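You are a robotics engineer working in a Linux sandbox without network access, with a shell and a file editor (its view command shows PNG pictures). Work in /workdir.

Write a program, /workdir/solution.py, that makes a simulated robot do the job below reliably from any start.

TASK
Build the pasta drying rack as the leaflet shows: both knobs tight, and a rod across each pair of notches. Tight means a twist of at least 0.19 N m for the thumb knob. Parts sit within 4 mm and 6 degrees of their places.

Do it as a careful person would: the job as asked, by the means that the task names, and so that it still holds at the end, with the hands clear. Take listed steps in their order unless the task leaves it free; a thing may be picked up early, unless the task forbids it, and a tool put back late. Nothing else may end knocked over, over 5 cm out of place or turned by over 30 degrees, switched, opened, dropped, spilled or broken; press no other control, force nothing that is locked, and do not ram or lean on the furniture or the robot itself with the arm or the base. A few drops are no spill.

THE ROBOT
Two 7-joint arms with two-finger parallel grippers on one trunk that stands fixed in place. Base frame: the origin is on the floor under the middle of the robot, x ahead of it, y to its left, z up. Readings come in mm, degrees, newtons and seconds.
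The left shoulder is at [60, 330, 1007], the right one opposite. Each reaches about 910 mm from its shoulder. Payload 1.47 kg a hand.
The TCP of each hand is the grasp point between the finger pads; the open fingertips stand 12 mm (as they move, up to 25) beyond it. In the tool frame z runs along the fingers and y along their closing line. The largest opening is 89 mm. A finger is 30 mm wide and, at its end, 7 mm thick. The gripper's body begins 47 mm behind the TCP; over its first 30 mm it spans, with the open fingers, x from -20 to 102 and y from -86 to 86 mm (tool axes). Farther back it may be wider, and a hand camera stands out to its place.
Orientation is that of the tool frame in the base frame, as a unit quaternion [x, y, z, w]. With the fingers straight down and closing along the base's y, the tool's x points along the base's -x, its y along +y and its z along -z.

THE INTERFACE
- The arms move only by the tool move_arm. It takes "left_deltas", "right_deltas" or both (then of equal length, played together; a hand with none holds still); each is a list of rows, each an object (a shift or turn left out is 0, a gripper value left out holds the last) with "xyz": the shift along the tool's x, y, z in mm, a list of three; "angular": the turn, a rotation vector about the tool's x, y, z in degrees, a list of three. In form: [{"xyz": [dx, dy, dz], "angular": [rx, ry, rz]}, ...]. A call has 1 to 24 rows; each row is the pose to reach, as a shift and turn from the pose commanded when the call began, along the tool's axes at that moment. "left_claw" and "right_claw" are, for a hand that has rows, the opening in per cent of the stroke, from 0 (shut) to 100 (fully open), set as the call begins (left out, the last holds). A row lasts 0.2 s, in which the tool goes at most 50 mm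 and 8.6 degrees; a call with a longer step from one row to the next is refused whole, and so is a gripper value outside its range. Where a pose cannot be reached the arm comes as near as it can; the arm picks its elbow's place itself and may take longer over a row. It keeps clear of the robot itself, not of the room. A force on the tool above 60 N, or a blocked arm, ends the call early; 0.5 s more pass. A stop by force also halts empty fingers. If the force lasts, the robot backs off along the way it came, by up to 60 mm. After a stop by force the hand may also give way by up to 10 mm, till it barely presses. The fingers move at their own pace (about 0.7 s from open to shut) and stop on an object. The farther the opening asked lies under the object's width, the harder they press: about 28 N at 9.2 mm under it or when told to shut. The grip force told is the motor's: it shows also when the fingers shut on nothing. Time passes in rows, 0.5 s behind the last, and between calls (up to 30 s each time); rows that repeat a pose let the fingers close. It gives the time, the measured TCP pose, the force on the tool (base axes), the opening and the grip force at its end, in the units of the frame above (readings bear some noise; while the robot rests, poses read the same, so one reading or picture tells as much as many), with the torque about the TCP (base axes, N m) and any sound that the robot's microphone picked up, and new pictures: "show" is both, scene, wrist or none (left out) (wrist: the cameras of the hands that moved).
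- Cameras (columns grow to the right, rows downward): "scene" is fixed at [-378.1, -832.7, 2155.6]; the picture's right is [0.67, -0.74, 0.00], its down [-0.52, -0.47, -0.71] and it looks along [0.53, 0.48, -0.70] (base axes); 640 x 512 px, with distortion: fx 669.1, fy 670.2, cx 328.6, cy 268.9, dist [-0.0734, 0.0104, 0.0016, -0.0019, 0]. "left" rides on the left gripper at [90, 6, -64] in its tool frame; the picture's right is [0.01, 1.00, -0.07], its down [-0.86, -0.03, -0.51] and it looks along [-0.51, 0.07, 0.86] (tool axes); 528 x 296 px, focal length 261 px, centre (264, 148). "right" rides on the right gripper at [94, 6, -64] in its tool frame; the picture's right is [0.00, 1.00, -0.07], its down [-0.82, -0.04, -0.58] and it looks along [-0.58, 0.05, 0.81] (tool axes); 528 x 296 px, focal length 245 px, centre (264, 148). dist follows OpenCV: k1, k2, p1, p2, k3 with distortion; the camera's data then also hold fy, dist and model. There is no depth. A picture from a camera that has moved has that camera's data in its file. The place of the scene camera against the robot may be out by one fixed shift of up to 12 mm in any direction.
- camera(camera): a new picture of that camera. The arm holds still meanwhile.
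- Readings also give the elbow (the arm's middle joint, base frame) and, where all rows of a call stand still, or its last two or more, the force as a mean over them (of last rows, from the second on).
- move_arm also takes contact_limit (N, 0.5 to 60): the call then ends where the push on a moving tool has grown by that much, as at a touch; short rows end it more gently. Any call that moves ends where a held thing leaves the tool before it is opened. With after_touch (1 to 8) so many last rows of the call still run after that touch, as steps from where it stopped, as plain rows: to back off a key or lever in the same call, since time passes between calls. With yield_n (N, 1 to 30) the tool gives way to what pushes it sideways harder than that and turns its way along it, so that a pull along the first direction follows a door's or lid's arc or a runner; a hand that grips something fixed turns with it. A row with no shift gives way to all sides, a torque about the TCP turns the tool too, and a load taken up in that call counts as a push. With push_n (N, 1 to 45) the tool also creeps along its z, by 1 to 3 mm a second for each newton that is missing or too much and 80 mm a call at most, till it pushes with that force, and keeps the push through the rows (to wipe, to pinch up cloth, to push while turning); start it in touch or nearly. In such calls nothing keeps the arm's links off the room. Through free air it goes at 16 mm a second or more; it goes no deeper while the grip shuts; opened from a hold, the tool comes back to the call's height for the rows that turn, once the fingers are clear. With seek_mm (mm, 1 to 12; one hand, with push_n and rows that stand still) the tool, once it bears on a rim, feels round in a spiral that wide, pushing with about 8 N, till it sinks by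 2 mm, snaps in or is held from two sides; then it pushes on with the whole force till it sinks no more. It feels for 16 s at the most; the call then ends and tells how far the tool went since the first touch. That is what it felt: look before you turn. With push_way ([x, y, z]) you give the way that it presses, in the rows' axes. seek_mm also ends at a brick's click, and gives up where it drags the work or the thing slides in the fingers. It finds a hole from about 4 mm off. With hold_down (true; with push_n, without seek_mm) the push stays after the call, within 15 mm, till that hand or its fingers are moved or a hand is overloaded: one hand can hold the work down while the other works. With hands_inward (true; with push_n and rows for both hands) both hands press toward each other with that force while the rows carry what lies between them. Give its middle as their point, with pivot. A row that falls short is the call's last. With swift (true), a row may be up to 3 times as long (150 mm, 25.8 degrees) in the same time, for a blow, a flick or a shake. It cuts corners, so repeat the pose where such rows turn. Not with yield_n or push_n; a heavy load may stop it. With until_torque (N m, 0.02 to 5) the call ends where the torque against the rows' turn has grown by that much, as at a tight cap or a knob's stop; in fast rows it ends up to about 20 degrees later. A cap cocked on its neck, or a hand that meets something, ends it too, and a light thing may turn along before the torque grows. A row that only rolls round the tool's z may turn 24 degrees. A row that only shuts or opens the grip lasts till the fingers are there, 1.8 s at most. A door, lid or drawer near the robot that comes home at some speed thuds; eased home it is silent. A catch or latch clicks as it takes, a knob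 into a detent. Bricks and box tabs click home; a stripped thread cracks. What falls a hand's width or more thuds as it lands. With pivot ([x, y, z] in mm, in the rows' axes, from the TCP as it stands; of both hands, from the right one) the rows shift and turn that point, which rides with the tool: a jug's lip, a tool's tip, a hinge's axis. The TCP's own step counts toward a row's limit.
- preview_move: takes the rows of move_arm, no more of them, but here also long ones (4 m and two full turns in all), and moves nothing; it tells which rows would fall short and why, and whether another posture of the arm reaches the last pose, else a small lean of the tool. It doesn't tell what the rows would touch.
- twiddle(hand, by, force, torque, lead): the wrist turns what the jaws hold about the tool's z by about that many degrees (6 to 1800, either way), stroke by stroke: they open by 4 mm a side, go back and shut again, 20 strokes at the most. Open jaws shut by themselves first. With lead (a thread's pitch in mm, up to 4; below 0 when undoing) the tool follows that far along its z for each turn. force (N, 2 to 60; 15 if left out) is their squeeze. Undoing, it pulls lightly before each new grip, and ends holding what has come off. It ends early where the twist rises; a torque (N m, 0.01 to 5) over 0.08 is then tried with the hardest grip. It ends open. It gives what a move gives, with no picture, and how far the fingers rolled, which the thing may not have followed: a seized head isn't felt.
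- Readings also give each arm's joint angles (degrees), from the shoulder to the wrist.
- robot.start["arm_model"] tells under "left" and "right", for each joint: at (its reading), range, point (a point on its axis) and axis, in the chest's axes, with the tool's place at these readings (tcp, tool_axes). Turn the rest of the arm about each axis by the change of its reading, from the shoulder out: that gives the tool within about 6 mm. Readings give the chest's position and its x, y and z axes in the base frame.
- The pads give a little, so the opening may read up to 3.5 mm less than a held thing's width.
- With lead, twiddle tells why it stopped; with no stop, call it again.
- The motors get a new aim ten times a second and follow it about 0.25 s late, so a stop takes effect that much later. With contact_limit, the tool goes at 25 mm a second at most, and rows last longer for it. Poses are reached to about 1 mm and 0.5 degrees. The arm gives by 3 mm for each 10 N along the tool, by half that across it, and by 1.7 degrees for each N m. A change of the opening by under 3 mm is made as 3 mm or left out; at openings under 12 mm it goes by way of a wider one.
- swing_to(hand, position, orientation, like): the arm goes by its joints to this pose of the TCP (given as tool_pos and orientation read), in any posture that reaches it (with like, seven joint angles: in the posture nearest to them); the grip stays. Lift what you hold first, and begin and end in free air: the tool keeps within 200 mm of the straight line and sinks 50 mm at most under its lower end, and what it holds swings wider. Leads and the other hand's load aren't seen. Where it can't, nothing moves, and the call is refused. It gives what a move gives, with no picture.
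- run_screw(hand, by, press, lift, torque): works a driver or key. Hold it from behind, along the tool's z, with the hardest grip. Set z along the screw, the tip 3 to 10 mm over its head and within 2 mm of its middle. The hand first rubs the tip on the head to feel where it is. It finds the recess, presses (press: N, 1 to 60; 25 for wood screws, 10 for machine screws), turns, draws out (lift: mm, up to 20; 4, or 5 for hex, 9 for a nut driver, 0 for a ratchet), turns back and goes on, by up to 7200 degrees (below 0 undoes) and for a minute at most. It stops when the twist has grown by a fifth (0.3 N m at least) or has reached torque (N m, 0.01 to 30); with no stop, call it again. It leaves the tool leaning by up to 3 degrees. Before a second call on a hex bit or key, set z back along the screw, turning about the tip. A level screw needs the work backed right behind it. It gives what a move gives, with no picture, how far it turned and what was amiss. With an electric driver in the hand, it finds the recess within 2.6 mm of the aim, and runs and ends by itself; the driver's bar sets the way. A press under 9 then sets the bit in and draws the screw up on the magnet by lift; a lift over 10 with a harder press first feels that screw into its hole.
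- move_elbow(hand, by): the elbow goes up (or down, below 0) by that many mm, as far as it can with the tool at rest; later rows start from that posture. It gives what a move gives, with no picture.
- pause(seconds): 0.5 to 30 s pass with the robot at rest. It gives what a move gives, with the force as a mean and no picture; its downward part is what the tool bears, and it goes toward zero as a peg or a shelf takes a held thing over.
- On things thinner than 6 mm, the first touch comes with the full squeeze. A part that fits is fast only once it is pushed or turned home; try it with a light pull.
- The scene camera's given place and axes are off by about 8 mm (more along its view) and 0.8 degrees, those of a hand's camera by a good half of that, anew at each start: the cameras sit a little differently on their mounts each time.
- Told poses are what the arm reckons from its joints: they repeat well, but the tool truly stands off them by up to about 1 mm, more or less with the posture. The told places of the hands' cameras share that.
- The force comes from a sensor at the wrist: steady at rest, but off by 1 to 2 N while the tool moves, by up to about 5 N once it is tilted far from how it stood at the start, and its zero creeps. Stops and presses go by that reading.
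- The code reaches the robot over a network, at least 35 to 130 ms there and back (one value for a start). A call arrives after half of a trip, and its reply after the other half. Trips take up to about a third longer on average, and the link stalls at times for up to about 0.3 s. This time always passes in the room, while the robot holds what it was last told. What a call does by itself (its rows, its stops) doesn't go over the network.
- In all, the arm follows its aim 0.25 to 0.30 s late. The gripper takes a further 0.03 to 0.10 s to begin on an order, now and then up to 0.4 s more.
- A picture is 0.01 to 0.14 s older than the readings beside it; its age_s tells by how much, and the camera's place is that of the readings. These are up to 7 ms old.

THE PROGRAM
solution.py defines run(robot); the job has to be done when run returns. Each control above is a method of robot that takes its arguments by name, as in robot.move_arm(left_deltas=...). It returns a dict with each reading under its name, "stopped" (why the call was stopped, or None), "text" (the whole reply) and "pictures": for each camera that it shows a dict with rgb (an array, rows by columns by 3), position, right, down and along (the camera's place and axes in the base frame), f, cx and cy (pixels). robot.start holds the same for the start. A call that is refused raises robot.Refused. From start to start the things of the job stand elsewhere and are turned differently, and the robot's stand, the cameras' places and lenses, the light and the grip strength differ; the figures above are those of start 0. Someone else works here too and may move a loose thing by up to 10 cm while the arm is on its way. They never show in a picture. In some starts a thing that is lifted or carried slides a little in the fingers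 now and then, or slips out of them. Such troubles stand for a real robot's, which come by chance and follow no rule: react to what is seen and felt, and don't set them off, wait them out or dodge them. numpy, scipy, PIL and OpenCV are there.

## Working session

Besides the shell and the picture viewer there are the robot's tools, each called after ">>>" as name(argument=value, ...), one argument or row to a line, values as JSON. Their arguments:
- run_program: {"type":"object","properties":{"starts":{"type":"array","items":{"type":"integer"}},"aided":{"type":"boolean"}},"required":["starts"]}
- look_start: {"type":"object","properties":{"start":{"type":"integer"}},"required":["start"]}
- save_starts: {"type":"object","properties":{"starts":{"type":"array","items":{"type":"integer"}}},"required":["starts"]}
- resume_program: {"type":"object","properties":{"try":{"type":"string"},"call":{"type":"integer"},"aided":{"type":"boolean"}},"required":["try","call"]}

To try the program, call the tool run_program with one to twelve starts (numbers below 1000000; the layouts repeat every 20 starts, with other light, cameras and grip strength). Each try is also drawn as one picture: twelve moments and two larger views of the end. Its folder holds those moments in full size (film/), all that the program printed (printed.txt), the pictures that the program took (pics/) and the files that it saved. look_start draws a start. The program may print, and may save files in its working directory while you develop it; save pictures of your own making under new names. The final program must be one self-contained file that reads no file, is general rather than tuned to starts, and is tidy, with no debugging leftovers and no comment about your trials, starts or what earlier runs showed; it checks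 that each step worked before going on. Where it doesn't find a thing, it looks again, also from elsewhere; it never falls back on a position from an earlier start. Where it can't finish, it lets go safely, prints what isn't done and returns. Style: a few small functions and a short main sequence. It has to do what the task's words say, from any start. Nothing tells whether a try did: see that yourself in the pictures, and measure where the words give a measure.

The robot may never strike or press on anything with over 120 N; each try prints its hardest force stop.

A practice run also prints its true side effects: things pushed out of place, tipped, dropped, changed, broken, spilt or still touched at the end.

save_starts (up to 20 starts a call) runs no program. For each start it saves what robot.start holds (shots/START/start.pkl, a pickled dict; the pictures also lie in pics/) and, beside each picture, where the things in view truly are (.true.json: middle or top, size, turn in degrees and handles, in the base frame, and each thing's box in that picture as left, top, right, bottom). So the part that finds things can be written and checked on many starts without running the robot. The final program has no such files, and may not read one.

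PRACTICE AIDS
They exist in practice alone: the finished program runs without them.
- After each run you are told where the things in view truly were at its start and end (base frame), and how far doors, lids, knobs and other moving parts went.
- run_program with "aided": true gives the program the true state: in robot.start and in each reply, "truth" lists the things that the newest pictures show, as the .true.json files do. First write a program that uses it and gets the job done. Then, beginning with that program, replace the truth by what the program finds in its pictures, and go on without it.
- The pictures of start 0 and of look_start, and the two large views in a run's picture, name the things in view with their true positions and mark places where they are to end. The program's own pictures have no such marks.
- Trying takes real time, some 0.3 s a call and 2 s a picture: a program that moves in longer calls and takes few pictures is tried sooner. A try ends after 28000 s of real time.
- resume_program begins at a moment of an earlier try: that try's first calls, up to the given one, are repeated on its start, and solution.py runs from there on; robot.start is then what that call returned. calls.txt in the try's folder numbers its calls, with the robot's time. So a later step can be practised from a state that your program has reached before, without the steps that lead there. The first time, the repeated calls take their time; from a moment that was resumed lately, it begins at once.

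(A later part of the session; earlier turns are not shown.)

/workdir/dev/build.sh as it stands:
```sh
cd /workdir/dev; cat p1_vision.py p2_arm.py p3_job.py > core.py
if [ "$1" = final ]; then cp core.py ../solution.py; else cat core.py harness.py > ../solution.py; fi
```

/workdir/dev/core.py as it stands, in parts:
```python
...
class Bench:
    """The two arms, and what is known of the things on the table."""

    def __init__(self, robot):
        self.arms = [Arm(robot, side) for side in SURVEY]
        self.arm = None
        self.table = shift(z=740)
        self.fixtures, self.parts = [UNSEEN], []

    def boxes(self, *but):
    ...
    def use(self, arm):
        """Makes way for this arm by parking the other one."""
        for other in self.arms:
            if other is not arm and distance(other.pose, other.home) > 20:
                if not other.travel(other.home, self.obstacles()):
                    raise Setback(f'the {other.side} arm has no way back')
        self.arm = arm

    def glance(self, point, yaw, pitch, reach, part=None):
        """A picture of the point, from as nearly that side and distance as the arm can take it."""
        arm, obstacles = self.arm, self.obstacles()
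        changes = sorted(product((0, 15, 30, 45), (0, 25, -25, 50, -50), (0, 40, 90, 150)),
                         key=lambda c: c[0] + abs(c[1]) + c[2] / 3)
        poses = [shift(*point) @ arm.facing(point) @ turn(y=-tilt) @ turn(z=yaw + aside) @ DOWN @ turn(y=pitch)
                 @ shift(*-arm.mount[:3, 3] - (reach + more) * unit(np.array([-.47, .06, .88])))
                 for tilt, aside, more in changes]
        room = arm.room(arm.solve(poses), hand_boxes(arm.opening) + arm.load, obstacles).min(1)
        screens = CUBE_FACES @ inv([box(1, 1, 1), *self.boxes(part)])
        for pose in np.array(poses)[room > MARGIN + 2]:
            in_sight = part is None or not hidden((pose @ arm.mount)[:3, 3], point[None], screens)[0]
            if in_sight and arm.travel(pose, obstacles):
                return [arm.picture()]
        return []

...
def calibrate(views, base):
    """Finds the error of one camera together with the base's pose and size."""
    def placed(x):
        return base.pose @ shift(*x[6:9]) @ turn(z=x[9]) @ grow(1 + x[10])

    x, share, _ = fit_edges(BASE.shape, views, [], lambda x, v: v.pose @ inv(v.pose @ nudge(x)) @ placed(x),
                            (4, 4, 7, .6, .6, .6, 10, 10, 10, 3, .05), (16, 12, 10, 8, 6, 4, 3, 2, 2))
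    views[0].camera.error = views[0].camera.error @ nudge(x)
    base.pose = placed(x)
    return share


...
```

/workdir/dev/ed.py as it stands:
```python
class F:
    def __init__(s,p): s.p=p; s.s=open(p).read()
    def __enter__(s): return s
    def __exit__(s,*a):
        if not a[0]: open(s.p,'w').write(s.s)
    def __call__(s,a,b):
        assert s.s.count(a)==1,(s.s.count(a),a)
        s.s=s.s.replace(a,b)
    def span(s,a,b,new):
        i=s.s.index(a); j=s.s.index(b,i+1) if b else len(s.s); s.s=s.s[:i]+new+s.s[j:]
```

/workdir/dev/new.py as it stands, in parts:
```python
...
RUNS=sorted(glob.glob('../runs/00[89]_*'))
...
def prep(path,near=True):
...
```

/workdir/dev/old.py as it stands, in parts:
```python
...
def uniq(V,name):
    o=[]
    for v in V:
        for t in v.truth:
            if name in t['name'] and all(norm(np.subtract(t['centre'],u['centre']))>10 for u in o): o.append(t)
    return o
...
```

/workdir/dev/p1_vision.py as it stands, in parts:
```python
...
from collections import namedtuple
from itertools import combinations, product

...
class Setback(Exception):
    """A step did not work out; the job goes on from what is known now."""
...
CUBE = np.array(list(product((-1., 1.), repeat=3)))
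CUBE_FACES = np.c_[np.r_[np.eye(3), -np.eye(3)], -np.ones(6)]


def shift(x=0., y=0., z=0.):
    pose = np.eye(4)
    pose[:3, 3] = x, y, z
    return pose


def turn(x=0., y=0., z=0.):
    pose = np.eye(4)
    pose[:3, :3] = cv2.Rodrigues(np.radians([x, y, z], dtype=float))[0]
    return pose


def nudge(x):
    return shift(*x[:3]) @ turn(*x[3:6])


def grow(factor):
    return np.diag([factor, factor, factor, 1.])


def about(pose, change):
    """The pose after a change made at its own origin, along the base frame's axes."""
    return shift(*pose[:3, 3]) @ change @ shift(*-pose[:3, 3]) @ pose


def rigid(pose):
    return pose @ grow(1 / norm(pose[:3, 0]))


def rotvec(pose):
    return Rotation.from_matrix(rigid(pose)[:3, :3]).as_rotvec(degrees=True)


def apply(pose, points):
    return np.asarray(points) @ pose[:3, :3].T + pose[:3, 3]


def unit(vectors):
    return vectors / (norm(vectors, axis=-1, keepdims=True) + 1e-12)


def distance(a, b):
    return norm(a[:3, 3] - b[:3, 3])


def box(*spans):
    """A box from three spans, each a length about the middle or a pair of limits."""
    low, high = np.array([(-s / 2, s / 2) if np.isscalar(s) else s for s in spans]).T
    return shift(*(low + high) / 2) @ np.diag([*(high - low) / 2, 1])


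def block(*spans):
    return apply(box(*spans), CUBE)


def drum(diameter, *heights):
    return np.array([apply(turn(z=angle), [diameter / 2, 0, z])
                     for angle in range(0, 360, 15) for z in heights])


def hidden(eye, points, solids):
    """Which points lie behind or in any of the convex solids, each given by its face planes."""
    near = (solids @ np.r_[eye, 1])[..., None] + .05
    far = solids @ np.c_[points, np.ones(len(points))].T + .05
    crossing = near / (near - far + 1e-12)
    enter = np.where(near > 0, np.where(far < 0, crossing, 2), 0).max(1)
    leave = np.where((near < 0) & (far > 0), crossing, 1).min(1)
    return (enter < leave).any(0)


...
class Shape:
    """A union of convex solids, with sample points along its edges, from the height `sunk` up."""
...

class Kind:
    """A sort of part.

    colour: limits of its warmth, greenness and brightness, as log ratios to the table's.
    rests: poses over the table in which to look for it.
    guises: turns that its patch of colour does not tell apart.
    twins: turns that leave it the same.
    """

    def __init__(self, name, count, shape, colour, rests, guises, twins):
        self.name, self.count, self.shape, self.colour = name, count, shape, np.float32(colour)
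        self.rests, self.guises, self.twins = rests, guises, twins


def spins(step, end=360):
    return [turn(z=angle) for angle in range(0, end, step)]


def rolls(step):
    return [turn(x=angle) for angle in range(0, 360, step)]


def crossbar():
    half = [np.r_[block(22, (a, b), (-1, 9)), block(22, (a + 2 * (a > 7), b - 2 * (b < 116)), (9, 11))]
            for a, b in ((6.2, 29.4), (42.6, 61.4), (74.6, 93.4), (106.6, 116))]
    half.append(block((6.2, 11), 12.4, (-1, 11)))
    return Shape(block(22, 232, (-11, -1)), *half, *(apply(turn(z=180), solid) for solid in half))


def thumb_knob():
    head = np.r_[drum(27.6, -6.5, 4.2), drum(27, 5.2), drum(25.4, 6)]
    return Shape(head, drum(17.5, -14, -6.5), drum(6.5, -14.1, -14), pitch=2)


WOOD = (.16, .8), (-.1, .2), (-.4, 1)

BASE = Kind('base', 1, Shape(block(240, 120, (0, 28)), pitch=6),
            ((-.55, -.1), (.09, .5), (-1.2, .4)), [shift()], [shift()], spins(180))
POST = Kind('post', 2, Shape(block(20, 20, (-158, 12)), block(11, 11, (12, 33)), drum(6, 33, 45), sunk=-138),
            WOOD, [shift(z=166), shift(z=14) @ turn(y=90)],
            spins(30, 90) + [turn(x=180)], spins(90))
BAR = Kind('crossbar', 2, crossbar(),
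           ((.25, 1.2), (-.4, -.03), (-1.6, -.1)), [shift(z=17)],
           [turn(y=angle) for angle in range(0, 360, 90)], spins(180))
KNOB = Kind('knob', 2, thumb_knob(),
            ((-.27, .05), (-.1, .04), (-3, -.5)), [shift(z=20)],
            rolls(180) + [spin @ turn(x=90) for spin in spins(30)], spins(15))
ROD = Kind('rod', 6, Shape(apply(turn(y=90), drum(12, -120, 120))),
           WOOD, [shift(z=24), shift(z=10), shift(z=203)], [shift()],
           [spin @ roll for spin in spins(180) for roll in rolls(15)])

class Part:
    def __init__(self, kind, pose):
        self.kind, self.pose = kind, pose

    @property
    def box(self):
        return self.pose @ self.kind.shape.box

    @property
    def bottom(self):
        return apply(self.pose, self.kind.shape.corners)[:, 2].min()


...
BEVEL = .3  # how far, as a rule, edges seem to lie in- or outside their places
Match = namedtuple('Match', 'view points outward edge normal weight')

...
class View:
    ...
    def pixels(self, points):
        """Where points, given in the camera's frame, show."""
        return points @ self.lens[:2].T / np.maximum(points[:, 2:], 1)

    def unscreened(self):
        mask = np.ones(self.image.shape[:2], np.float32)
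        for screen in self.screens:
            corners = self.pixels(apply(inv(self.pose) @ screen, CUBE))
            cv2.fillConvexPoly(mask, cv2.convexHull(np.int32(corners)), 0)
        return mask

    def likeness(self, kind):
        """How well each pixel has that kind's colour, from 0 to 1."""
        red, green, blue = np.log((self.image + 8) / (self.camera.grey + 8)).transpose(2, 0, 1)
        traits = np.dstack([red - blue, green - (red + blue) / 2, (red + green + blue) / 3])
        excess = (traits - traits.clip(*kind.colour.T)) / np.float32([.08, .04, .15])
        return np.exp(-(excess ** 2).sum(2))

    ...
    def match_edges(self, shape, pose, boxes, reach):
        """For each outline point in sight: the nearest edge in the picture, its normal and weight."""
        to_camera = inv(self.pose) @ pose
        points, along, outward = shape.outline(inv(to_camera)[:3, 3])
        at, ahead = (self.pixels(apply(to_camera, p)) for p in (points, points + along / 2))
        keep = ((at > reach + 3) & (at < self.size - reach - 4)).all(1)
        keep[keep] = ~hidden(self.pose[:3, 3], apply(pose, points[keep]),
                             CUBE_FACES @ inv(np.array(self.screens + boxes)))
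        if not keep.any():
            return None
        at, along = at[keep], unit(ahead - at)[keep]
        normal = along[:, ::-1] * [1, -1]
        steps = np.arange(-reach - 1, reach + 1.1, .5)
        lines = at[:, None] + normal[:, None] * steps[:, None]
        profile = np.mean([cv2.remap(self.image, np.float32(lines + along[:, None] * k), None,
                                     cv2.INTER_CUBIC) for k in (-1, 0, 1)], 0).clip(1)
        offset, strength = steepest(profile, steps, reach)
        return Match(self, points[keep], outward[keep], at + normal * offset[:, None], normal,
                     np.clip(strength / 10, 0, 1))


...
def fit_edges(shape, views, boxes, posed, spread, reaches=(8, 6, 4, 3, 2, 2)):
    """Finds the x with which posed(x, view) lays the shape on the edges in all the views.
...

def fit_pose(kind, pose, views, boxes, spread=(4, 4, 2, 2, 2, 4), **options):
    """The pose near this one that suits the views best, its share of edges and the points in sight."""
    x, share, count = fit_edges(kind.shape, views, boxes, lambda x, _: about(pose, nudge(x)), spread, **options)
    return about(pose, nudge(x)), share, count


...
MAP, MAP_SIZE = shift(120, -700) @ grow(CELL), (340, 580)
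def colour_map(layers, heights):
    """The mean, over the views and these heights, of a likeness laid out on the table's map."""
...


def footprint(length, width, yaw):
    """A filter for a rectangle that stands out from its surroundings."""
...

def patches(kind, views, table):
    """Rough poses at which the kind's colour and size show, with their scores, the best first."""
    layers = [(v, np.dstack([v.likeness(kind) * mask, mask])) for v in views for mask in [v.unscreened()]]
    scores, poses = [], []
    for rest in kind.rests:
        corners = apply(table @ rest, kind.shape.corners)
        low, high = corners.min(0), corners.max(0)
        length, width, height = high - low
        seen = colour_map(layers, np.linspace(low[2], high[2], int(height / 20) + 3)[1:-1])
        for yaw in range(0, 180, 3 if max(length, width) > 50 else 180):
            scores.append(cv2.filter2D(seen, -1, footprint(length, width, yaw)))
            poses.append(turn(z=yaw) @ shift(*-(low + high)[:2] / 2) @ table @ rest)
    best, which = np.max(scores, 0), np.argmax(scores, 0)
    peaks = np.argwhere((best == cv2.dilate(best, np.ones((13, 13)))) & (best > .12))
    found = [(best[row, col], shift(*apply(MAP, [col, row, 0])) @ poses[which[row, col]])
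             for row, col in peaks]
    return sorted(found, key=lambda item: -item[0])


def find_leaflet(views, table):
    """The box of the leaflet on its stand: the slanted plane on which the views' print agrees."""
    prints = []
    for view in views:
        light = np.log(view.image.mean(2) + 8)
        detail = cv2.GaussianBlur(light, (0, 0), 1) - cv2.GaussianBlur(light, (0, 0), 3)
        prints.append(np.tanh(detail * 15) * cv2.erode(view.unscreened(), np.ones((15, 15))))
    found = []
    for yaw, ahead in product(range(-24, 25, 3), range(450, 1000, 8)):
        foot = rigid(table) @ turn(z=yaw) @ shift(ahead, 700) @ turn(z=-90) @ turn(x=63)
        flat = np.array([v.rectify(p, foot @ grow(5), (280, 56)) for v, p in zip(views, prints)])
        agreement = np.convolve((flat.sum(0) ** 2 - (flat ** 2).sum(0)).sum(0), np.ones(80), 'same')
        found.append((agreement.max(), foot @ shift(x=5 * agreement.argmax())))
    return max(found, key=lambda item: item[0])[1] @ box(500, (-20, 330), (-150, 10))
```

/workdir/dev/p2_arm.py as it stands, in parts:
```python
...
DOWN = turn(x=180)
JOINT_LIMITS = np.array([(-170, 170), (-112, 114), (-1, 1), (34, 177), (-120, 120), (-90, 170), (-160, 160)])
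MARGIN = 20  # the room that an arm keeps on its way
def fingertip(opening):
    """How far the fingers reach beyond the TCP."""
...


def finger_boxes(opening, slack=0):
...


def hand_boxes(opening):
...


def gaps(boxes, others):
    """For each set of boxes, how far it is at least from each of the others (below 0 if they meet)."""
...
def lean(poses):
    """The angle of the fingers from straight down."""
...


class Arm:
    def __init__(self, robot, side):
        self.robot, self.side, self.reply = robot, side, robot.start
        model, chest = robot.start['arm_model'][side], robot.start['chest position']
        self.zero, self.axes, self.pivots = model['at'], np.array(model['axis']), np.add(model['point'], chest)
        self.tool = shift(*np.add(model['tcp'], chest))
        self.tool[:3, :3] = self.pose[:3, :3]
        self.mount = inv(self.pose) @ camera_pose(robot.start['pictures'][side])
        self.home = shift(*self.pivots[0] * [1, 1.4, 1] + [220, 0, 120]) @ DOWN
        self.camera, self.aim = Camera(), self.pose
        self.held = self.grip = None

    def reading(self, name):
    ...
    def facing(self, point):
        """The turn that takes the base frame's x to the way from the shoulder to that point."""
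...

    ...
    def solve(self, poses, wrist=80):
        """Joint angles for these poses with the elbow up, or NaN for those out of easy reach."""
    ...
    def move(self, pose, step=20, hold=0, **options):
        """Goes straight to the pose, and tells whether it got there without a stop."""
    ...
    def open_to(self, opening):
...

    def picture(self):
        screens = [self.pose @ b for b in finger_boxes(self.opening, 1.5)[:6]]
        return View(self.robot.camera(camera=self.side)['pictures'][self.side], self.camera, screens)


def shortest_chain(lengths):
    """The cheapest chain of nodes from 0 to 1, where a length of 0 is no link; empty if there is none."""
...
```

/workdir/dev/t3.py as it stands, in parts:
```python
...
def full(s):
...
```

```bash
cd /workdir/dev && cat > t9.py <<'E'
from new import *
tl=lambda P:np.degrees(np.arccos(rigid(P)[2,2].clip(-1,1)))
for p in RUNS:
    V,out=prep(p,1); o=p[-2:]
    B=out[0][0]; table=shift(z=B[2,3])@grow(norm(B[:3,0])); S=[v for v in V if v.tag=='']; parts=[Part(BASE,B)]
    for k in (POST,BAR,ROD,KNOB):
        k.rests=k.rests[:1]; T=uniq(V,k.name); o+=' '+k.name[:3]; r=[]
        for sc,P in patches(k,S,table)[:k.count+3]:
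            true=min(norm((P@k.shape.box)[:3,3]-t['centre']) for t in T)<15
            R=[fit_pose(k,P@g,S,[p.box for p in parts],(6,6,3,3,3,10)) for g in k.guises[:3]]
            P,q,n=max(R,key=lambda r:r[2]*(r[1]-.5)); r.append((true,sc,q))
            if true: parts.append(Part(k,P))
            if true and k is BAR: o+=str([int(r[2]*(r[1]-.5)) for r in R]).replace(' ','')
        r=np.array(r+[(0,0,0)]); o+=str(r[r[:,0]>0,1:].min(0))+str(r[r[:,0]==0,1:].max(0))+('' if r[:,0].sum()==k.count else 'MISS')
    kv=[v for v in V if v.tag=='knob']; o+='\n     '
    for i,t in enumerate(uniq(V,'knob')):
        vs=kv[3*i:3*i+3]
        R=[fit_pose(KNOB,shift(*np.add(t['centre'][:2],[3,-2]),0)@table@shift(z=16)@g@shift(z=4),vs,[p.box for p in parts if p.kind is not KNOB],(5,5,3,5,5,15)) for g in KNOB.guises]
        o+=' T%d:'%t['tilt']
        for r in (R[0],R[1],max(R[2:],key=lambda r:r[1])): o+=' %.2f*%d=%d'%(r[1],r[2],r[2]*(r[1]-.55))
    print(o.replace('0.','.'))
E
python3 t9.py
```

```text
t0 pos[.41 .83][.19 .79] cro[2172,1276,1224][1663,1012,871][.57 .82][.22 .4 ] rod[.87 .86][.26 .59] kno[.63 .9 ][.48 .52]MISS
      T0: .85*298=89 .48*378=-24 .63*330=25 T0: .82*357=95 .41*476=-65 .56*432=4
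t8 pos[.44 .86][.19 .35] cro[2300,1329,1217][2123,1174,1152][.8  .84][.33 .56] rod[.9  .86][.21 .49] kno[.69 .85][.28 .32]
      T180: .82*348=94 .83*477=135 .67*436=53 T0: .82*359=98 .37*481=-84 .64*433=37
21 pos[.4  .83][.2  .25] cro[1734,1096,989][1897,1188,1012][.76 .81][.25 .45] rod[.88 .82][.21 .4 ] kno[.7  .86][.42 .54]
      T0: .85*355=107 .55*481=1 .58*399=10 T0: .84*346=100 .46*446=-40 .58*433=14
22 pos[.29 .88][.15 .48] cro[1236,809,701][954,605,498][.68 .81][.25 .52] rod[.72 .81][.36 .55] kno[.48 .72][.28 .35]
      T0: .91*357=128 .36*479=-91 .58*393=9 T86: .62*354=25 .55*471=-1 .81*396=104
25 pos[.42 .88][.18 .31] cro[2023,1197,1127][1886,1218,1066][.75 .85][.32 .48] rod[.88 .88][.27 .56] kno[.41 .75][.3  .43]
      T86: .68*361=47 .56*477=6 .84*396=114 T0: .85*258=77 .59*365=15 .65*274=27
33 pos[.38 .85][.14 .29] cro[1580,1019,865][1364,892,714][.71 .84][.19 .51] rod[.92 .82][.23 .8 ] kno[.37 .81][.31 .56]
      T0: .86*356=110 .43*468=-57 .54*438=-2 T0: .78*313=71 .35*393=-80 .56*341=2
36 pos[.39 .88][.15 .46] cro[1915,988,921][2382,1300,1202][.69 .82][.32 .55] rod[.67 .72][.22 .34] kno[.43 .82][.38 .78]
      T0: .89*356=120 .49*474=-27 .58*416=13 T0: .91*347=124 .41*480=-67 .63*334=26
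47 pos[.35 .87][.24 .47] cro[1593,1071,906][1205,848,693][.79 .79][.19 .37] rod[.88 .82][.19 .5 ] kno[.45 .67][.48 .5 ]
      T86: .62*301=20 .50*426=-19 .86*305=94 T0: .83*346=96 .46*438=-40 .56*435=3
```

```bash
cd /workdir/dev && python3 - <<'E'
from ed import F
with F('p1_vision.py') as r:
    r("CUBE_FACES = np.c_[np.r_[np.eye(3), -np.eye(3)], -np.ones(6)]\n","")
    r("def hidden(",'''def box_faces(boxes):
    planes = np.c_[np.r_[np.eye(3), -np.eye(3)], -np.ones(6)] @ inv(np.reshape(boxes, (-1, 4, 4)))
    return planes / norm(planes[..., :3], axis=-1, keepdims=True)


def hidden(''')
    r("""apply(pose, points[keep]),
                             CUBE_FACES @ inv(np.array(self.screens + boxes)))""","apply(pose, points[keep]), box_faces(self.screens + boxes))")
    r.span("    def unscreened","    def likeness",'''    def unscreened(self, boxes=()):
        mask = np.ones(self.image.shape[:2], np.float32)
        for screen in (*self.screens, *boxes):
            corners = apply(inv(self.pose) @ screen, CUBE)
            if corners[:, 2].min() > 1:
                cv2.fillConvexPoly(mask, cv2.convexHull(np.int32(self.pixels(corners))), 0)
        return mask

''')
    r.span("def patches(","def find_leaflet",'''def patches(kind, rest, views, boxes):
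    """Where on the table the kind's colour and size show, at this rest: scores and poses, the best first."""
    masks = [view.unscreened(boxes) for view in views]
    layers = [(view, np.dstack([view.likeness(kind) * mask, mask])) for view, mask in zip(views, masks)]
    corners = apply(rest, kind.shape.corners)
    low, high = corners.min(0), corners.max(0)
    length, width, height = high - low
    seen = colour_map(layers, np.linspace(low[2], high[2], int(height / 20) + 3)[1:-1])
    yaws = range(0, 180, 3 if max(length, width) > 50 else 180)
    scores = np.array([cv2.filter2D(seen, -1, footprint(length, width, yaw)) for yaw in yaws])
    best = scores.max(0)
    peaks = np.argwhere((best == cv2.dilate(best, np.ones((13, 13)))) & (best > .1))
    return [(best[row, col], shift(*apply(MAP, [col, row, 0])) @ turn(z=yaws[scores[:, row, col].argmax()])
             @ shift(*-(low + high)[:2] / 2) @ rest)
            for row, col in sorted(peaks, key=lambda peak: -best[tuple(peak)])]


''')
    r("(-150, 10))","(-150, 14))")
    r.span("def fit_pose(","CELL =",'''def fit_pose(kind, pose, views, boxes, spread):
    """The pose near this one that suits the views best."""
    x, share, count = fit_edges(kind.shape, views, boxes, lambda x, _: about(pose, nudge(x)), spread)
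    return Fit(about(pose, nudge(x)), share, count)


def fit_guise(kind, pose, views, boxes):
    """Of the ways in which a part may lie about there, the one that explains most."""
    middle = shift(*kind.shape.box[:3, 3])
    fits = [fit_pose(kind, pose @ middle @ guise @ inv(middle), views, boxes, (6, 6, 3, 4, 4, 12))
            for guise in kind.guises]
    return max(fits, key=lambda fit: fit.count * (fit.share - .55))


''')
    r("Match = namedtuple(","Fit = namedtuple('Fit', 'pose share count')\nMatch = namedtuple(")
    r.span("class Kind:","def spins",'''@dataclass(eq=False)
class Kind:
    name: str
    count: int
    shape: Shape
    colour: tuple  # limits of warmth, greenness and brightness, as log ratios to the table's
    rests: list  # poses over the table in which to look for it, the usual one first
    guises: list  # turns that its patch of colour does not tell apart
    twins: list  # turns that leave it the same
    handles: tuple = ()  # where to take it: the fingers close along y
    width: float = 0  # between the fingers
    play: float = 0  # how much wider they open to let go
    depths: tuple = ()  # how far they may reach beyond the handle, the surest first
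    push: float = 0  # the force, in N, with which it is set in


''')
    r.span("BASE = Kind(","class Part",'''BASE = Kind('base', 1, Shape(block(240, 120, (0, 28)), pitch=6), ((-.55, -.1), (.09, .5), (-1.2, .4)),
            rests=[shift()], guises=[shift()], twins=spins(180))
POST = Kind('post', 2, Shape(block(20, 20, (-158, 12)), block(11, 11, (12, 33)), drum(6, 33, 45), sunk=-138), WOOD,
            rests=[shift(z=166), shift(z=14) @ turn(y=90)], guises=spins(30, 90) + [turn(x=180)], twins=spins(90),
            handles=(shift(),), width=20, play=13, depths=(15, 6, -4), push=8)
BAR = Kind('crossbar', 2, crossbar(), ((.25, 1.2), (-.4, -.03), (-1.6, -.1)),
           rests=[shift(z=17)], guises=[turn(y=angle) for angle in range(0, 360, 90)], twins=spins(180),
           handles=(turn(z=90), *(shift(y=52) @ turn(z=90) @ roll for roll in rolls(90))),
           width=22, play=11, depths=(8, 2, -3), push=8)
KNOB = Kind('knob', 2, thumb_knob(), ((-.27, .05), (-.1, .04), (-3, -.5)),
            rests=[shift(z=20), shift(z=42)], guises=rolls(180) + [spin @ turn(x=90) for spin in spins(30)],
            twins=spins(15), handles=(shift(),), width=28, play=10, depths=(8, 2), push=5)
ROD = Kind('rod', 6, Shape(apply(turn(y=90), drum(12, -120, 120))), WOOD,
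           rests=[shift(z=24), shift(z=10), shift(z=34), shift(z=203)], guises=[shift()],
           twins=[spin @ roll for spin in spins(180) for roll in rolls(15)],
           handles=(shift(), shift(x=35), shift(x=-35)), width=12, play=6, depths=(9, 4), push=3.5)


''')
    r("from itertools import combinations, product","from dataclasses import dataclass\nfrom itertools import product")
    r("traits.clip(*kind.colour.T)","traits.clip(*np.float32(kind.colour).T)")
    r.span("    @property\n    def bottom","\n\n# ----",'''    def aligned(self, pose):
        """Of the equal ways to tell its pose, the one that is turned most like this one."""
        return max(self.pose @ self.kind.twins, key=lambda twin: (twin * pose)[:3, :3].sum())
''')
with F('p2_arm.py') as r:
    r("        self.held = self.grip = None\n","        self.held = None  # the part in the fingers\n        self.hold = self.slip = None  # the tool's intended pose on it, and how far the part is off that\n")
    r('''    @property
    def load(self):''','''    @property
    def grip(self):
        """The pose of the held part in the tool's frame."""
        return self.slip @ inv(self.hold)

    @property
    def load(self):''')
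    r("finger_boxes(self.opening, 1.5)[:6]]","finger_boxes(self.opening, 1.5)[:6]]")
E
cat > p3_job.py <<'E'


# ---------------------------------------------------------------- finding things

UNSEEN = box((200, 1200), 2000, (0, 1020))  # kept clear of until the things in it are found
SURVEY = {'left': ((400, 420, 28), (620, 480, 28), (800, 280, 55), (800, 40, 55), (640, 160, 28), (420, 60, 28)),
          'right': ((400, -300, 28), (620, -300, 28), (560, -40, 28))}  # x, y and the tool's pitch

# Sides to look from: the camera's turn from outward, the tool's pitch, and the distance.
FROM_AFAR = (-130, 0, 380), (-60, -20, 360), (0, 40, 400), (60, -20, 360), (130, 0, 380)
FROM_NEARBY = (100, 0, 240), (0, 45, 260), (-100, 0, 240)
FROM_CLOSE = (-110, -15, 200), (0, -15, 200), (110, -15, 200)
FROM_ABOVE = (-70, 10, 420), (0, 28, 420), (70, 10, 420)
FROM_BOTH_SIDES = (-60, 0, 270), (60, 0, 270)

SURE = .6  # the share of its outline that has to show for a part to be there


class Seat:
    """A place in the rack, at an offset from the parts in the seats that bear it."""

    def __init__(self, kind, bearers=(), offset=(0, 0, 0), facing=None):
        self.kind, self.bearers, self.offset, self.facing = kind, bearers, offset, facing
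        self.part, self.loose = None, kind is KNOB

    @property
    def ready(self):
        return all(seat.part and seat.ready for seat in self.bearers)

    @property
    def done(self):
        return self.part and not self.loose

    @property
    def pose(self):
        if not self.bearers:
            return self.part.aligned(self.facing)
        points = [apply(seat.part.aligned(seat.pose), self.offset) for seat in self.bearers]
        level = self.bearers[0].pose
        askew = np.degrees(np.cross(unit(level[:3, 0]), unit(points[0] - points[-1])))
        return about(level, nudge([*np.mean(points, 0) - level[:3, 3], *askew]))

    def holds(self, part, slack):
        """Whether the part sits in it, within that many mm and degrees. A loose knob sits higher."""
        error = inv(rigid(self.pose)) @ part.aligned(self.pose)
        away = error[:3, 3] - [0, 0, np.clip(error[2, 3], 0, THREAD) * self.loose]
        turned = rotvec(error) * [self.kind is not ROD, 1, self.kind is not KNOB]
        return part.kind is self.kind and norm(away) < slack and norm(turned) < 1.5 * slack


THREAD = 6.3  # how far a knob goes down as it is tightened
NOTCHES = 100, -36, -68, 68, -100, 36  # in an order that keeps the posts balanced


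def rack_seats(base):
    """The seats in the leaflet's order."""
    ground = Seat(BASE, facing=base.pose)
    ground.part = base
    posts = [Seat(POST, [ground], (x, 0, 168)) for x in (90, -90)]
    bars = [Seat(BAR, [post], (0, 0, 23)) for post in posts]
    knobs = [Seat(KNOB, [bar], (0, 0, 25)) for bar in bars]
    return [ground, *posts, *bars, *knobs, *(Seat(ROD, bars, (0, y, 5)) for y in NOTCHES)]


class Bench:
    """The two arms, and what is known of the things on the table."""

    def __init__(self, robot):
        self.arms = [Arm(robot, side) for side in SURVEY]
        self.arm = self.arms[0]
        self.table = shift(z=740)  # a usual height, to aim the first pictures by
        self.fixtures, self.parts, self.seats, self.free_spots = [UNSEEN], [], [], []
        self.last_seen = None  # where a part that went missing was

    @property
    def size(self):
        return self.table[0, 0]

    @property
    def rack(self):
        return [seat.part for seat in self.seats if seat.part]

    def missing(self, kind):
        return kind.count - sum(part.kind is kind for part in (*self.parts, self.arm.held) if part)

    def boxes(self, *but):
        return [part.box for part in self.parts if part not in but]

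    def screens(self, *but):
        return self.boxes(*but) + [self.arm.pose @ load for load in self.arm.load]

    def obstacles(self, *but):
        return self.fixtures + self.boxes(*but)

    def travel(self, pose):
        if not self.arm.travel(pose, self.obstacles()):
            raise Setback(f'the {self.arm.side} arm finds no clear way')

    def use(self, arm):
        """Makes way for this arm by parking the other one."""
        for self.arm in self.arms:
            if self.arm is not arm and distance(self.arm.pose, self.arm.home) > 20:
                self.travel(self.arm.home)
        self.arm = arm

    def glance(self, point, yaw, pitch, reach, part=None):
        """A picture of the point, from as nearly that side and distance as the arm can take it."""
        arm, obstacles = self.arm, self.obstacles()
        changes = sorted(product((0, 15, 30, 45), (0, 25, -25, 50, -50), (0, 40, 90, 150)),
                         key=lambda c: c[0] + abs(c[1]) + c[2] / 3)
        poses = [shift(*point) @ arm.facing(point) @ turn(y=-tilt) @ turn(z=yaw + aside) @ DOWN @ turn(y=pitch)
                 @ shift(*-arm.mount[:3, 3] - (reach + more) * unit(np.array([-.47, .06, .88])))
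                 for tilt, aside, more in changes]
        room = arm.room(arm.solve(poses), hand_boxes(arm.opening) + arm.load, obstacles).min(1)
        screens = box_faces(self.boxes(part) if part else [])
        for pose in np.array(poses)[room > MARGIN + 2]:
            if not hidden((pose @ arm.mount)[:3, 3], point[None], screens)[0] and arm.travel(pose, obstacles):
                return [arm.picture()]
        return []

    def survey(self, arm):
        self.use(arm)
        return [view for x, y, pitch in SURVEY[arm.side]
                for view in self.glance(np.array([x, y, self.table[2, 3]]), 0, pitch, 500)]

    def look(self, pose, sides, part=None):
        return [view for side in sides for view in self.glance(pose[:3, 3], *side, part)]

    def review(self, parts, views):
        """Measures anew those of the parts that the views show. Forgets those that are gone, and
        tells whether none was."""
        gone = []
        for part in parts:
            spread = (3, 3, .01, .01, .01, 2) if part.kind is BASE else (3, 3, 1, 1, 1, 3)
            fit = fit_pose(part.kind, part.pose, views, self.screens(part), spread)
            if fit.count > 30 and fit.share > SURE:
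                part.pose = fit.pose
            elif fit.count > 30:
                gone.append(part)
        for part in gone:
            self.forget(part)
        return not gone

    def forget(self, part):
        self.parts.remove(part)
        self.last_seen = part.pose
        for seat in self.seats:
            seat.part = None if seat.part is part else seat.part

    def admit(self, kind, fit):
        """Takes a new part into account if it shows well, where no other one is."""
        part = Part(kind, fit.pose)
        if fit.count > 60 and fit.share > SURE and all(distance(part.box, b) > 11 for b in self.boxes()):
            self.parts.append(part)
            return part
        return None

    def identify(self, kind, views):
        """Looks for the missing parts of a kind in these views: in the rack, then on the table."""
        for seat in self.seats:
            if seat.kind is kind and self.missing(kind) and seat.bearers and seat.ready and not seat.part:
                self.admit(kind, fit_pose(kind, seat.pose, views, self.boxes(), (5, 5, 4, 2, 2, 5)))
        for rest in kind.rests:
            if not self.missing(kind):
                break
            tall = [part.box for part in self.parts if part.kind is not BASE]
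            found = patches(kind, self.table @ rest, views, tall)[:self.missing(kind) + 5]
            fits = [(fit_guise(kind, pose, views, self.boxes()), score, pose) for score, pose in found]
            for fit, _, pose in sorted(fits, key=lambda item: -item[0].share - item[1]):
                if self.missing(kind) and kind is KNOB and fit.share > .5:
                    close = self.look(pose, FROM_CLOSE, Part(kind, pose))
                    fit = fit_guise(kind, pose, close, self.boxes())
                if self.missing(kind):
                    self.admit(kind, fit)
        self.check_seats()

    def check_seats(self):
        for seat in self.seats:
            if not seat.bearers:
                seat.part = next((part for part in self.parts if part.kind is BASE), None)
            elif seat.ready and (not seat.part or seat.kind is ROD):
                slack = 3.8 if seat.part else 3.2
                seat.part = next((part for part in self.parts if seat.holds(part, slack)), None)

    def inspect(self, pose, *parts):
        """Looks at the rack about that pose, and sees which seats are filled."""
        self.review([*self.rack, *parts], self.look(pose, FROM_BOTH_SIDES))
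        self.check_seats()

    def search(self):
        """Looks for what is missing: near its last place, then all over the table."""
        for arm in (None, self.arm, *(a for a in self.arms if a is not self.arm and not self.arm.held)):
            if not any(map(self.missing, KINDS)):
                return
            if arm is None and self.last_seen is None:
                continue
            views = self.survey(arm) if arm else self.look(shift(*self.last_seen[:2, 3]) @ self.table, FROM_ABOVE)
            self.review(list(self.parts), views)
            for kind in KINDS * bool(views):
                self.identify(kind, views)


def calibrate(views, base):
    """Finds the error of one camera together with the base's pose and size."""
    def placed(x):
        return base.pose @ shift(*x[6:9]) @ turn(z=x[9]) @ grow(1 + x[10])

    x, share, _ = fit_edges(BASE.shape, views, [], lambda x, v: v.pose @ inv(v.pose @ nudge(x)) @ placed(x),
                            (4, 4, 7, .6, .6, .6, 10, 10, 10, 3, .05), (16, 12, 10, 8, 6, 4, 3, 2, 2))
    if share < SURE:
        raise Setback('the base does not show clearly')
    views[0].camera.error = views[0].camera.error @ nudge(x)
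    base.pose = placed(x)


def first_look(bench, arm, base=None):
    """Surveys the table with one arm and calibrates its camera on the base."""
    views = bench.survey(arm)
    arm.camera.grey = np.median([view.image[:200] for view in views], (0, 1, 2))
    base = base or Part(BASE, patches(BASE, bench.table, views, [])[0][1])
    views += bench.look(base.box, FROM_AFAR)
    calibrate(views, base)
    return views, base


def explore(bench):
    """Finds the table, the leaflet and all the parts."""
    left, right = bench.arms
    views, base = first_look(bench, left)
    bench.table = shift(z=base.pose[2, 3]) @ grow(norm(base.pose[:3, 0]))
    bench.parts = [base]
    bench.identify(POST, views)
    bench.fixtures = [rigid(bench.table) @ box((200, 1200), 2000, (-50, 0)), find_leaflet(views, bench.table)]
    bench.fixtures += [post.pose @ box(38, 38, (-158, -140)) for post in bench.parts[1:]]
    views += bench.look(base.box, FROM_NEARBY)
    calibrate(views, base)
    more = first_look(bench, right, base)[0] + bench.look(base.box, FROM_NEARBY)
    calibrate(more, base)
    bench.table = shift(z=base.pose[2, 3]) @ grow(norm(base.pose[:3, 0]))
    bench.parts, bench.seats = [base], rack_seats(base)
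    bench.use(left)
    for kind in KINDS:
        bench.identify(kind, views + more)


# ---------------------------------------------------------------- choosing grasps

LIFT = 50  # straight up from a place, with the part
BACK = 70  # back along the fingers, without it


def holds_on(kind, size):
    """Poses of the tool on a part, in the part's frame, and how much each is to be avoided."""
    width = kind.width * size
    options = [(handle @ grow(1 / size) @ DOWN @ turn(y=pitch) @ shift(z=depth - fingertip(width)),
                norm(handle[:3, 3]) + 6 * (kind.depths[0] - depth))
               for handle, pitch, depth in product(kind.handles, range(-180, 180, 15), kind.depths)]
    holds, costs = map(np.array, zip(*options))
    fits = gaps(holds[:, None] @ hand_boxes(width + kind.play), [kind.shape.box])[:, 0] > 2
    return holds[fits], costs[fits]


def underlay(bench, kind, pose):
    """The box of a mat that may lie under a part."""
    top = min(apply(pose, kind.shape.corners)[:, 2].min(), bench.table[2, 3] + 9)
    return shift(*pose[:2, 3], top) @ box(400, 400, (-20, 0))


def rate_holds(bench, arm, part, pose, holds):
    """For each hold on the part, were it at that pose: how awkward it is, and the tool's best pose."""
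    kind, width = part.kind, part.kind.width * bench.size
    hand = hand_boxes(width + kind.play) + finger_boxes(width)[:2]
    obstacles = bench.obstacles(part) + [underlay(bench, kind, pose)]
    tools = (pose @ kind.twins)[:, None] @ holds
    costs = np.full(tools.shape[:2], np.inf)
    free = lean(tools) < 100
    free[free] = gaps(tools[free][:, None] @ hand, obstacles).min(1) > 1
    if free.any():
        at = tools[free]
        joints = arm.solve(np.concatenate([at, at @ shift(z=-BACK / 2), at @ shift(z=-BACK), shift(z=LIFT) @ at]))
        room = arm.room(joints, hand, obstacles).reshape(4, len(at), -1).min(0)
        joints = joints.reshape(4, -1, 7)
        spare = np.minimum(joints - JOINT_LIMITS[:, 0], JOINT_LIMITS[:, 1] - joints)[..., 3:].min((0, 2))
        cost = lean(at) + abs(joints[0, :, 6]) / 15 + (40 / room.clip(1)).sum(1) + 60 / spare.clip(1)
        costs[free] = np.where((room.min(1) > 1) & (np.ptp(joints, axis=0).max(1) < 50) & (spare > 3), cost, np.inf)
    return costs.min(0), tools[costs.argmin(0), np.arange(len(holds))]


def plan_grasp(bench, part, stops):
    """How to take the part so that it can go to the first of these poses, by way of the others if
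    need be. Gives the arm, the hold, the tool's pose and the number of the stop to go to, or None."""
    holds, hold_costs = holds_on(part.kind, bench.size)
    rated = [[rate_holds(bench, arm, part, pose, holds) for arm in bench.arms] for pose in (part.pose, *stops)]
    costs = np.array([[cost for cost, _ in row] for row in rated])
    moves = costs[:, None] + costs + hold_costs + [[100 if arm is bench.arm else 120] for arm in bench.arms]
    chain = shortest_chain(np.nan_to_num(moves.min((2, 3)), posinf=0))
    if not chain:
        return None
    arm, hold = np.unravel_index(moves[0, chain[1]].argmin(), costs.shape[1:])
    return bench.arms[arm], holds[hold], rated[0][arm][1][hold], chain[1] - 1


def lay_bys(bench, kind):
    """Poses in which a knob can be laid down, to be taken anew."""
    ways = [shift(z=14)] + [shift(z=14) @ spin @ turn(x=90) for spin in spins(45)]
    poses = [spot @ way for spot in bench.free_spots for way in ways if kind is KNOB]
    return [pose for pose in poses if gaps([pose @ kind.shape.box], bench.boxes()).min() > 10]


# ---------------------------------------------------------------- handling

def reach_for(bench, part, hold):
    """Brings the open fingers round the part, seeing on the way that it is still there."""
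    arm, width = bench.arm, part.kind.width * bench.size
    wide = width + 2 * part.kind.play
    roomy = gaps(part.pose @ hold @ hand_boxes(wide), bench.obstacles(part)).min() > 1
    arm.open_to(wide if roomy else width + part.kind.play)
    bench.travel(part.pose @ hold @ shift(z=-BACK))
    views = [arm.picture()]
    if not bench.review([part], views):
        raise Setback(f'a {part.kind.name} is no longer where it was')
    arm.move(part.pose @ hold @ shift(z=10 - BACK))
    if not arm.move(part.pose @ hold, step=4, contact_limit=6):
        arm.move(arm.aim @ shift(z=-2))
    there = bench.review([part], views + [arm.picture()])
    if not there or distance(arm.pose, part.pose @ hold) > 7:
        arm.move(arm.aim @ shift(z=-BACK))
        raise Setback(f'the fingers do not get round a {part.kind.name}')


def let_go(bench, kind):
    bench.arm.open_to(kind.width * bench.size + kind.play)
    bench.arm.move(bench.arm.aim @ shift(z=-BACK), step=12)


def pick(bench, part, hold):
    arm = bench.arm
    reach_for(bench, part, hold)
    arm.open_to(0)
    if abs(arm.opening - part.kind.width * bench.size) > 4:
        let_go(bench, part.kind)
        bench.forget(part)
        raise Setback(f'the fingers missed a {part.kind.name}')
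    off = inv(arm.pose) @ part.pose @ hold
    arm.held, arm.hold, arm.slip = part, hold, shift(off[0, 3], 0, off[2, 3]) @ turn(y=rotvec(off)[1])
    bench.forget(part)
    if not arm.move(shift(z=LIFT) @ arm.aim, step=10):
        raise Setback(f'a {part.kind.name} did not come up')
    if part.kind is BAR and part.pose[2, 3] < bench.table[2, 3] + 30:
        bench.free_spots.append(shift(*part.pose[:3, 3]) @ grow(bench.size) @ shift(z=-11))


def see_slip(arm, view):
    """Measures how the part lies in the fingers now."""
    def slipped(x):
        down = arm.pose[2, :3] * -x[3]
        return about(arm.grip, shift(x[0] + down[0], 0, x[1] + down[2]) @ turn(y=x[2]))

    x, share, _ = fit_edges(arm.held.kind.shape, [view], [], lambda x, _: arm.pose @ shift(y=x[4]) @ slipped(x),
                            (.7, .7, 2, 4, 1), (12, 8, 6, 4, 3, 2))
    if share > .5:
        arm.slip = slipped(x) @ arm.hold


def touch_down(arm, pose):
    """Lowers the held part over that pose till it bears; gives its height above the pose then."""
    arm.move(shift(z=arm.aim[2, 3] - pose[2, 3]) @ pose)
    arm.move(shift(z=-6) @ pose, step=3, contact_limit=arm.held.kind.push)
    if not arm.gripping:
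        raise Setback(f'a {arm.held.kind.name} slipped out')
    return arm.pose[2, 3] - pose[2, 3]


def set_in(arm, pose, on_stud):
    """Lowers the held part into its place, feeling about for it where it lands on a rim."""
    deep_enough = 6
    across = shift(*pose[:3, 3]) @ turn(z=np.degrees(np.arctan2(pose[1, 1], pose[0, 1])))
    rings = [(0, 0)] + [(radius, angle) for radius in (1.8, 3.6) for angle in (0, 180, 90, 270, 45, 225, 135, 315)]
    tries = [shift(*(across @ turn(z=angle))[:2, 0] * radius) @ pose for radius, angle in rings]
    if on_stud:
        deep_enough = min(deep_enough, touch_down(arm, shift(*across[:2, 0] * 6) @ pose) - 2.2)
        arm.move(shift(z=4) @ arm.aim)
    for aim in tries:
        if touch_down(arm, aim) < deep_enough:
            return
        arm.move(shift(z=4) @ arm.aim)
    arm.move(shift(z=LIFT) @ pose)
    raise Setback(f'a {arm.held.kind.name} does not go in')


def place(bench, target):
    """Puts the held part at the target's pose, and lets go of it."""
    arm, part = bench.arm, bench.arm.held
    (cost,), (tool,) = rate_holds(bench, arm, part, target.pose, arm.hold[None])
    if np.isinf(cost):
        raise Setback(f'the place of a {part.kind.name} is out of reach')
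    twin = inv(target.pose) @ tool @ inv(arm.hold)
    bench.travel(shift(z=LIFT) @ tool)
    view = arm.picture()
    see_slip(arm, view)
    if not bench.review(bench.rack, [view]):
        raise Setback('the rack is no longer where it was')
    set_in(arm, target.pose @ twin @ inv(arm.grip), on_stud=False)
    part.pose, arm.held = arm.pose @ arm.grip, None
    bench.parts.append(part)
    let_go(bench, part.kind)
    return part
E
echo
```

```text
(no output)
```

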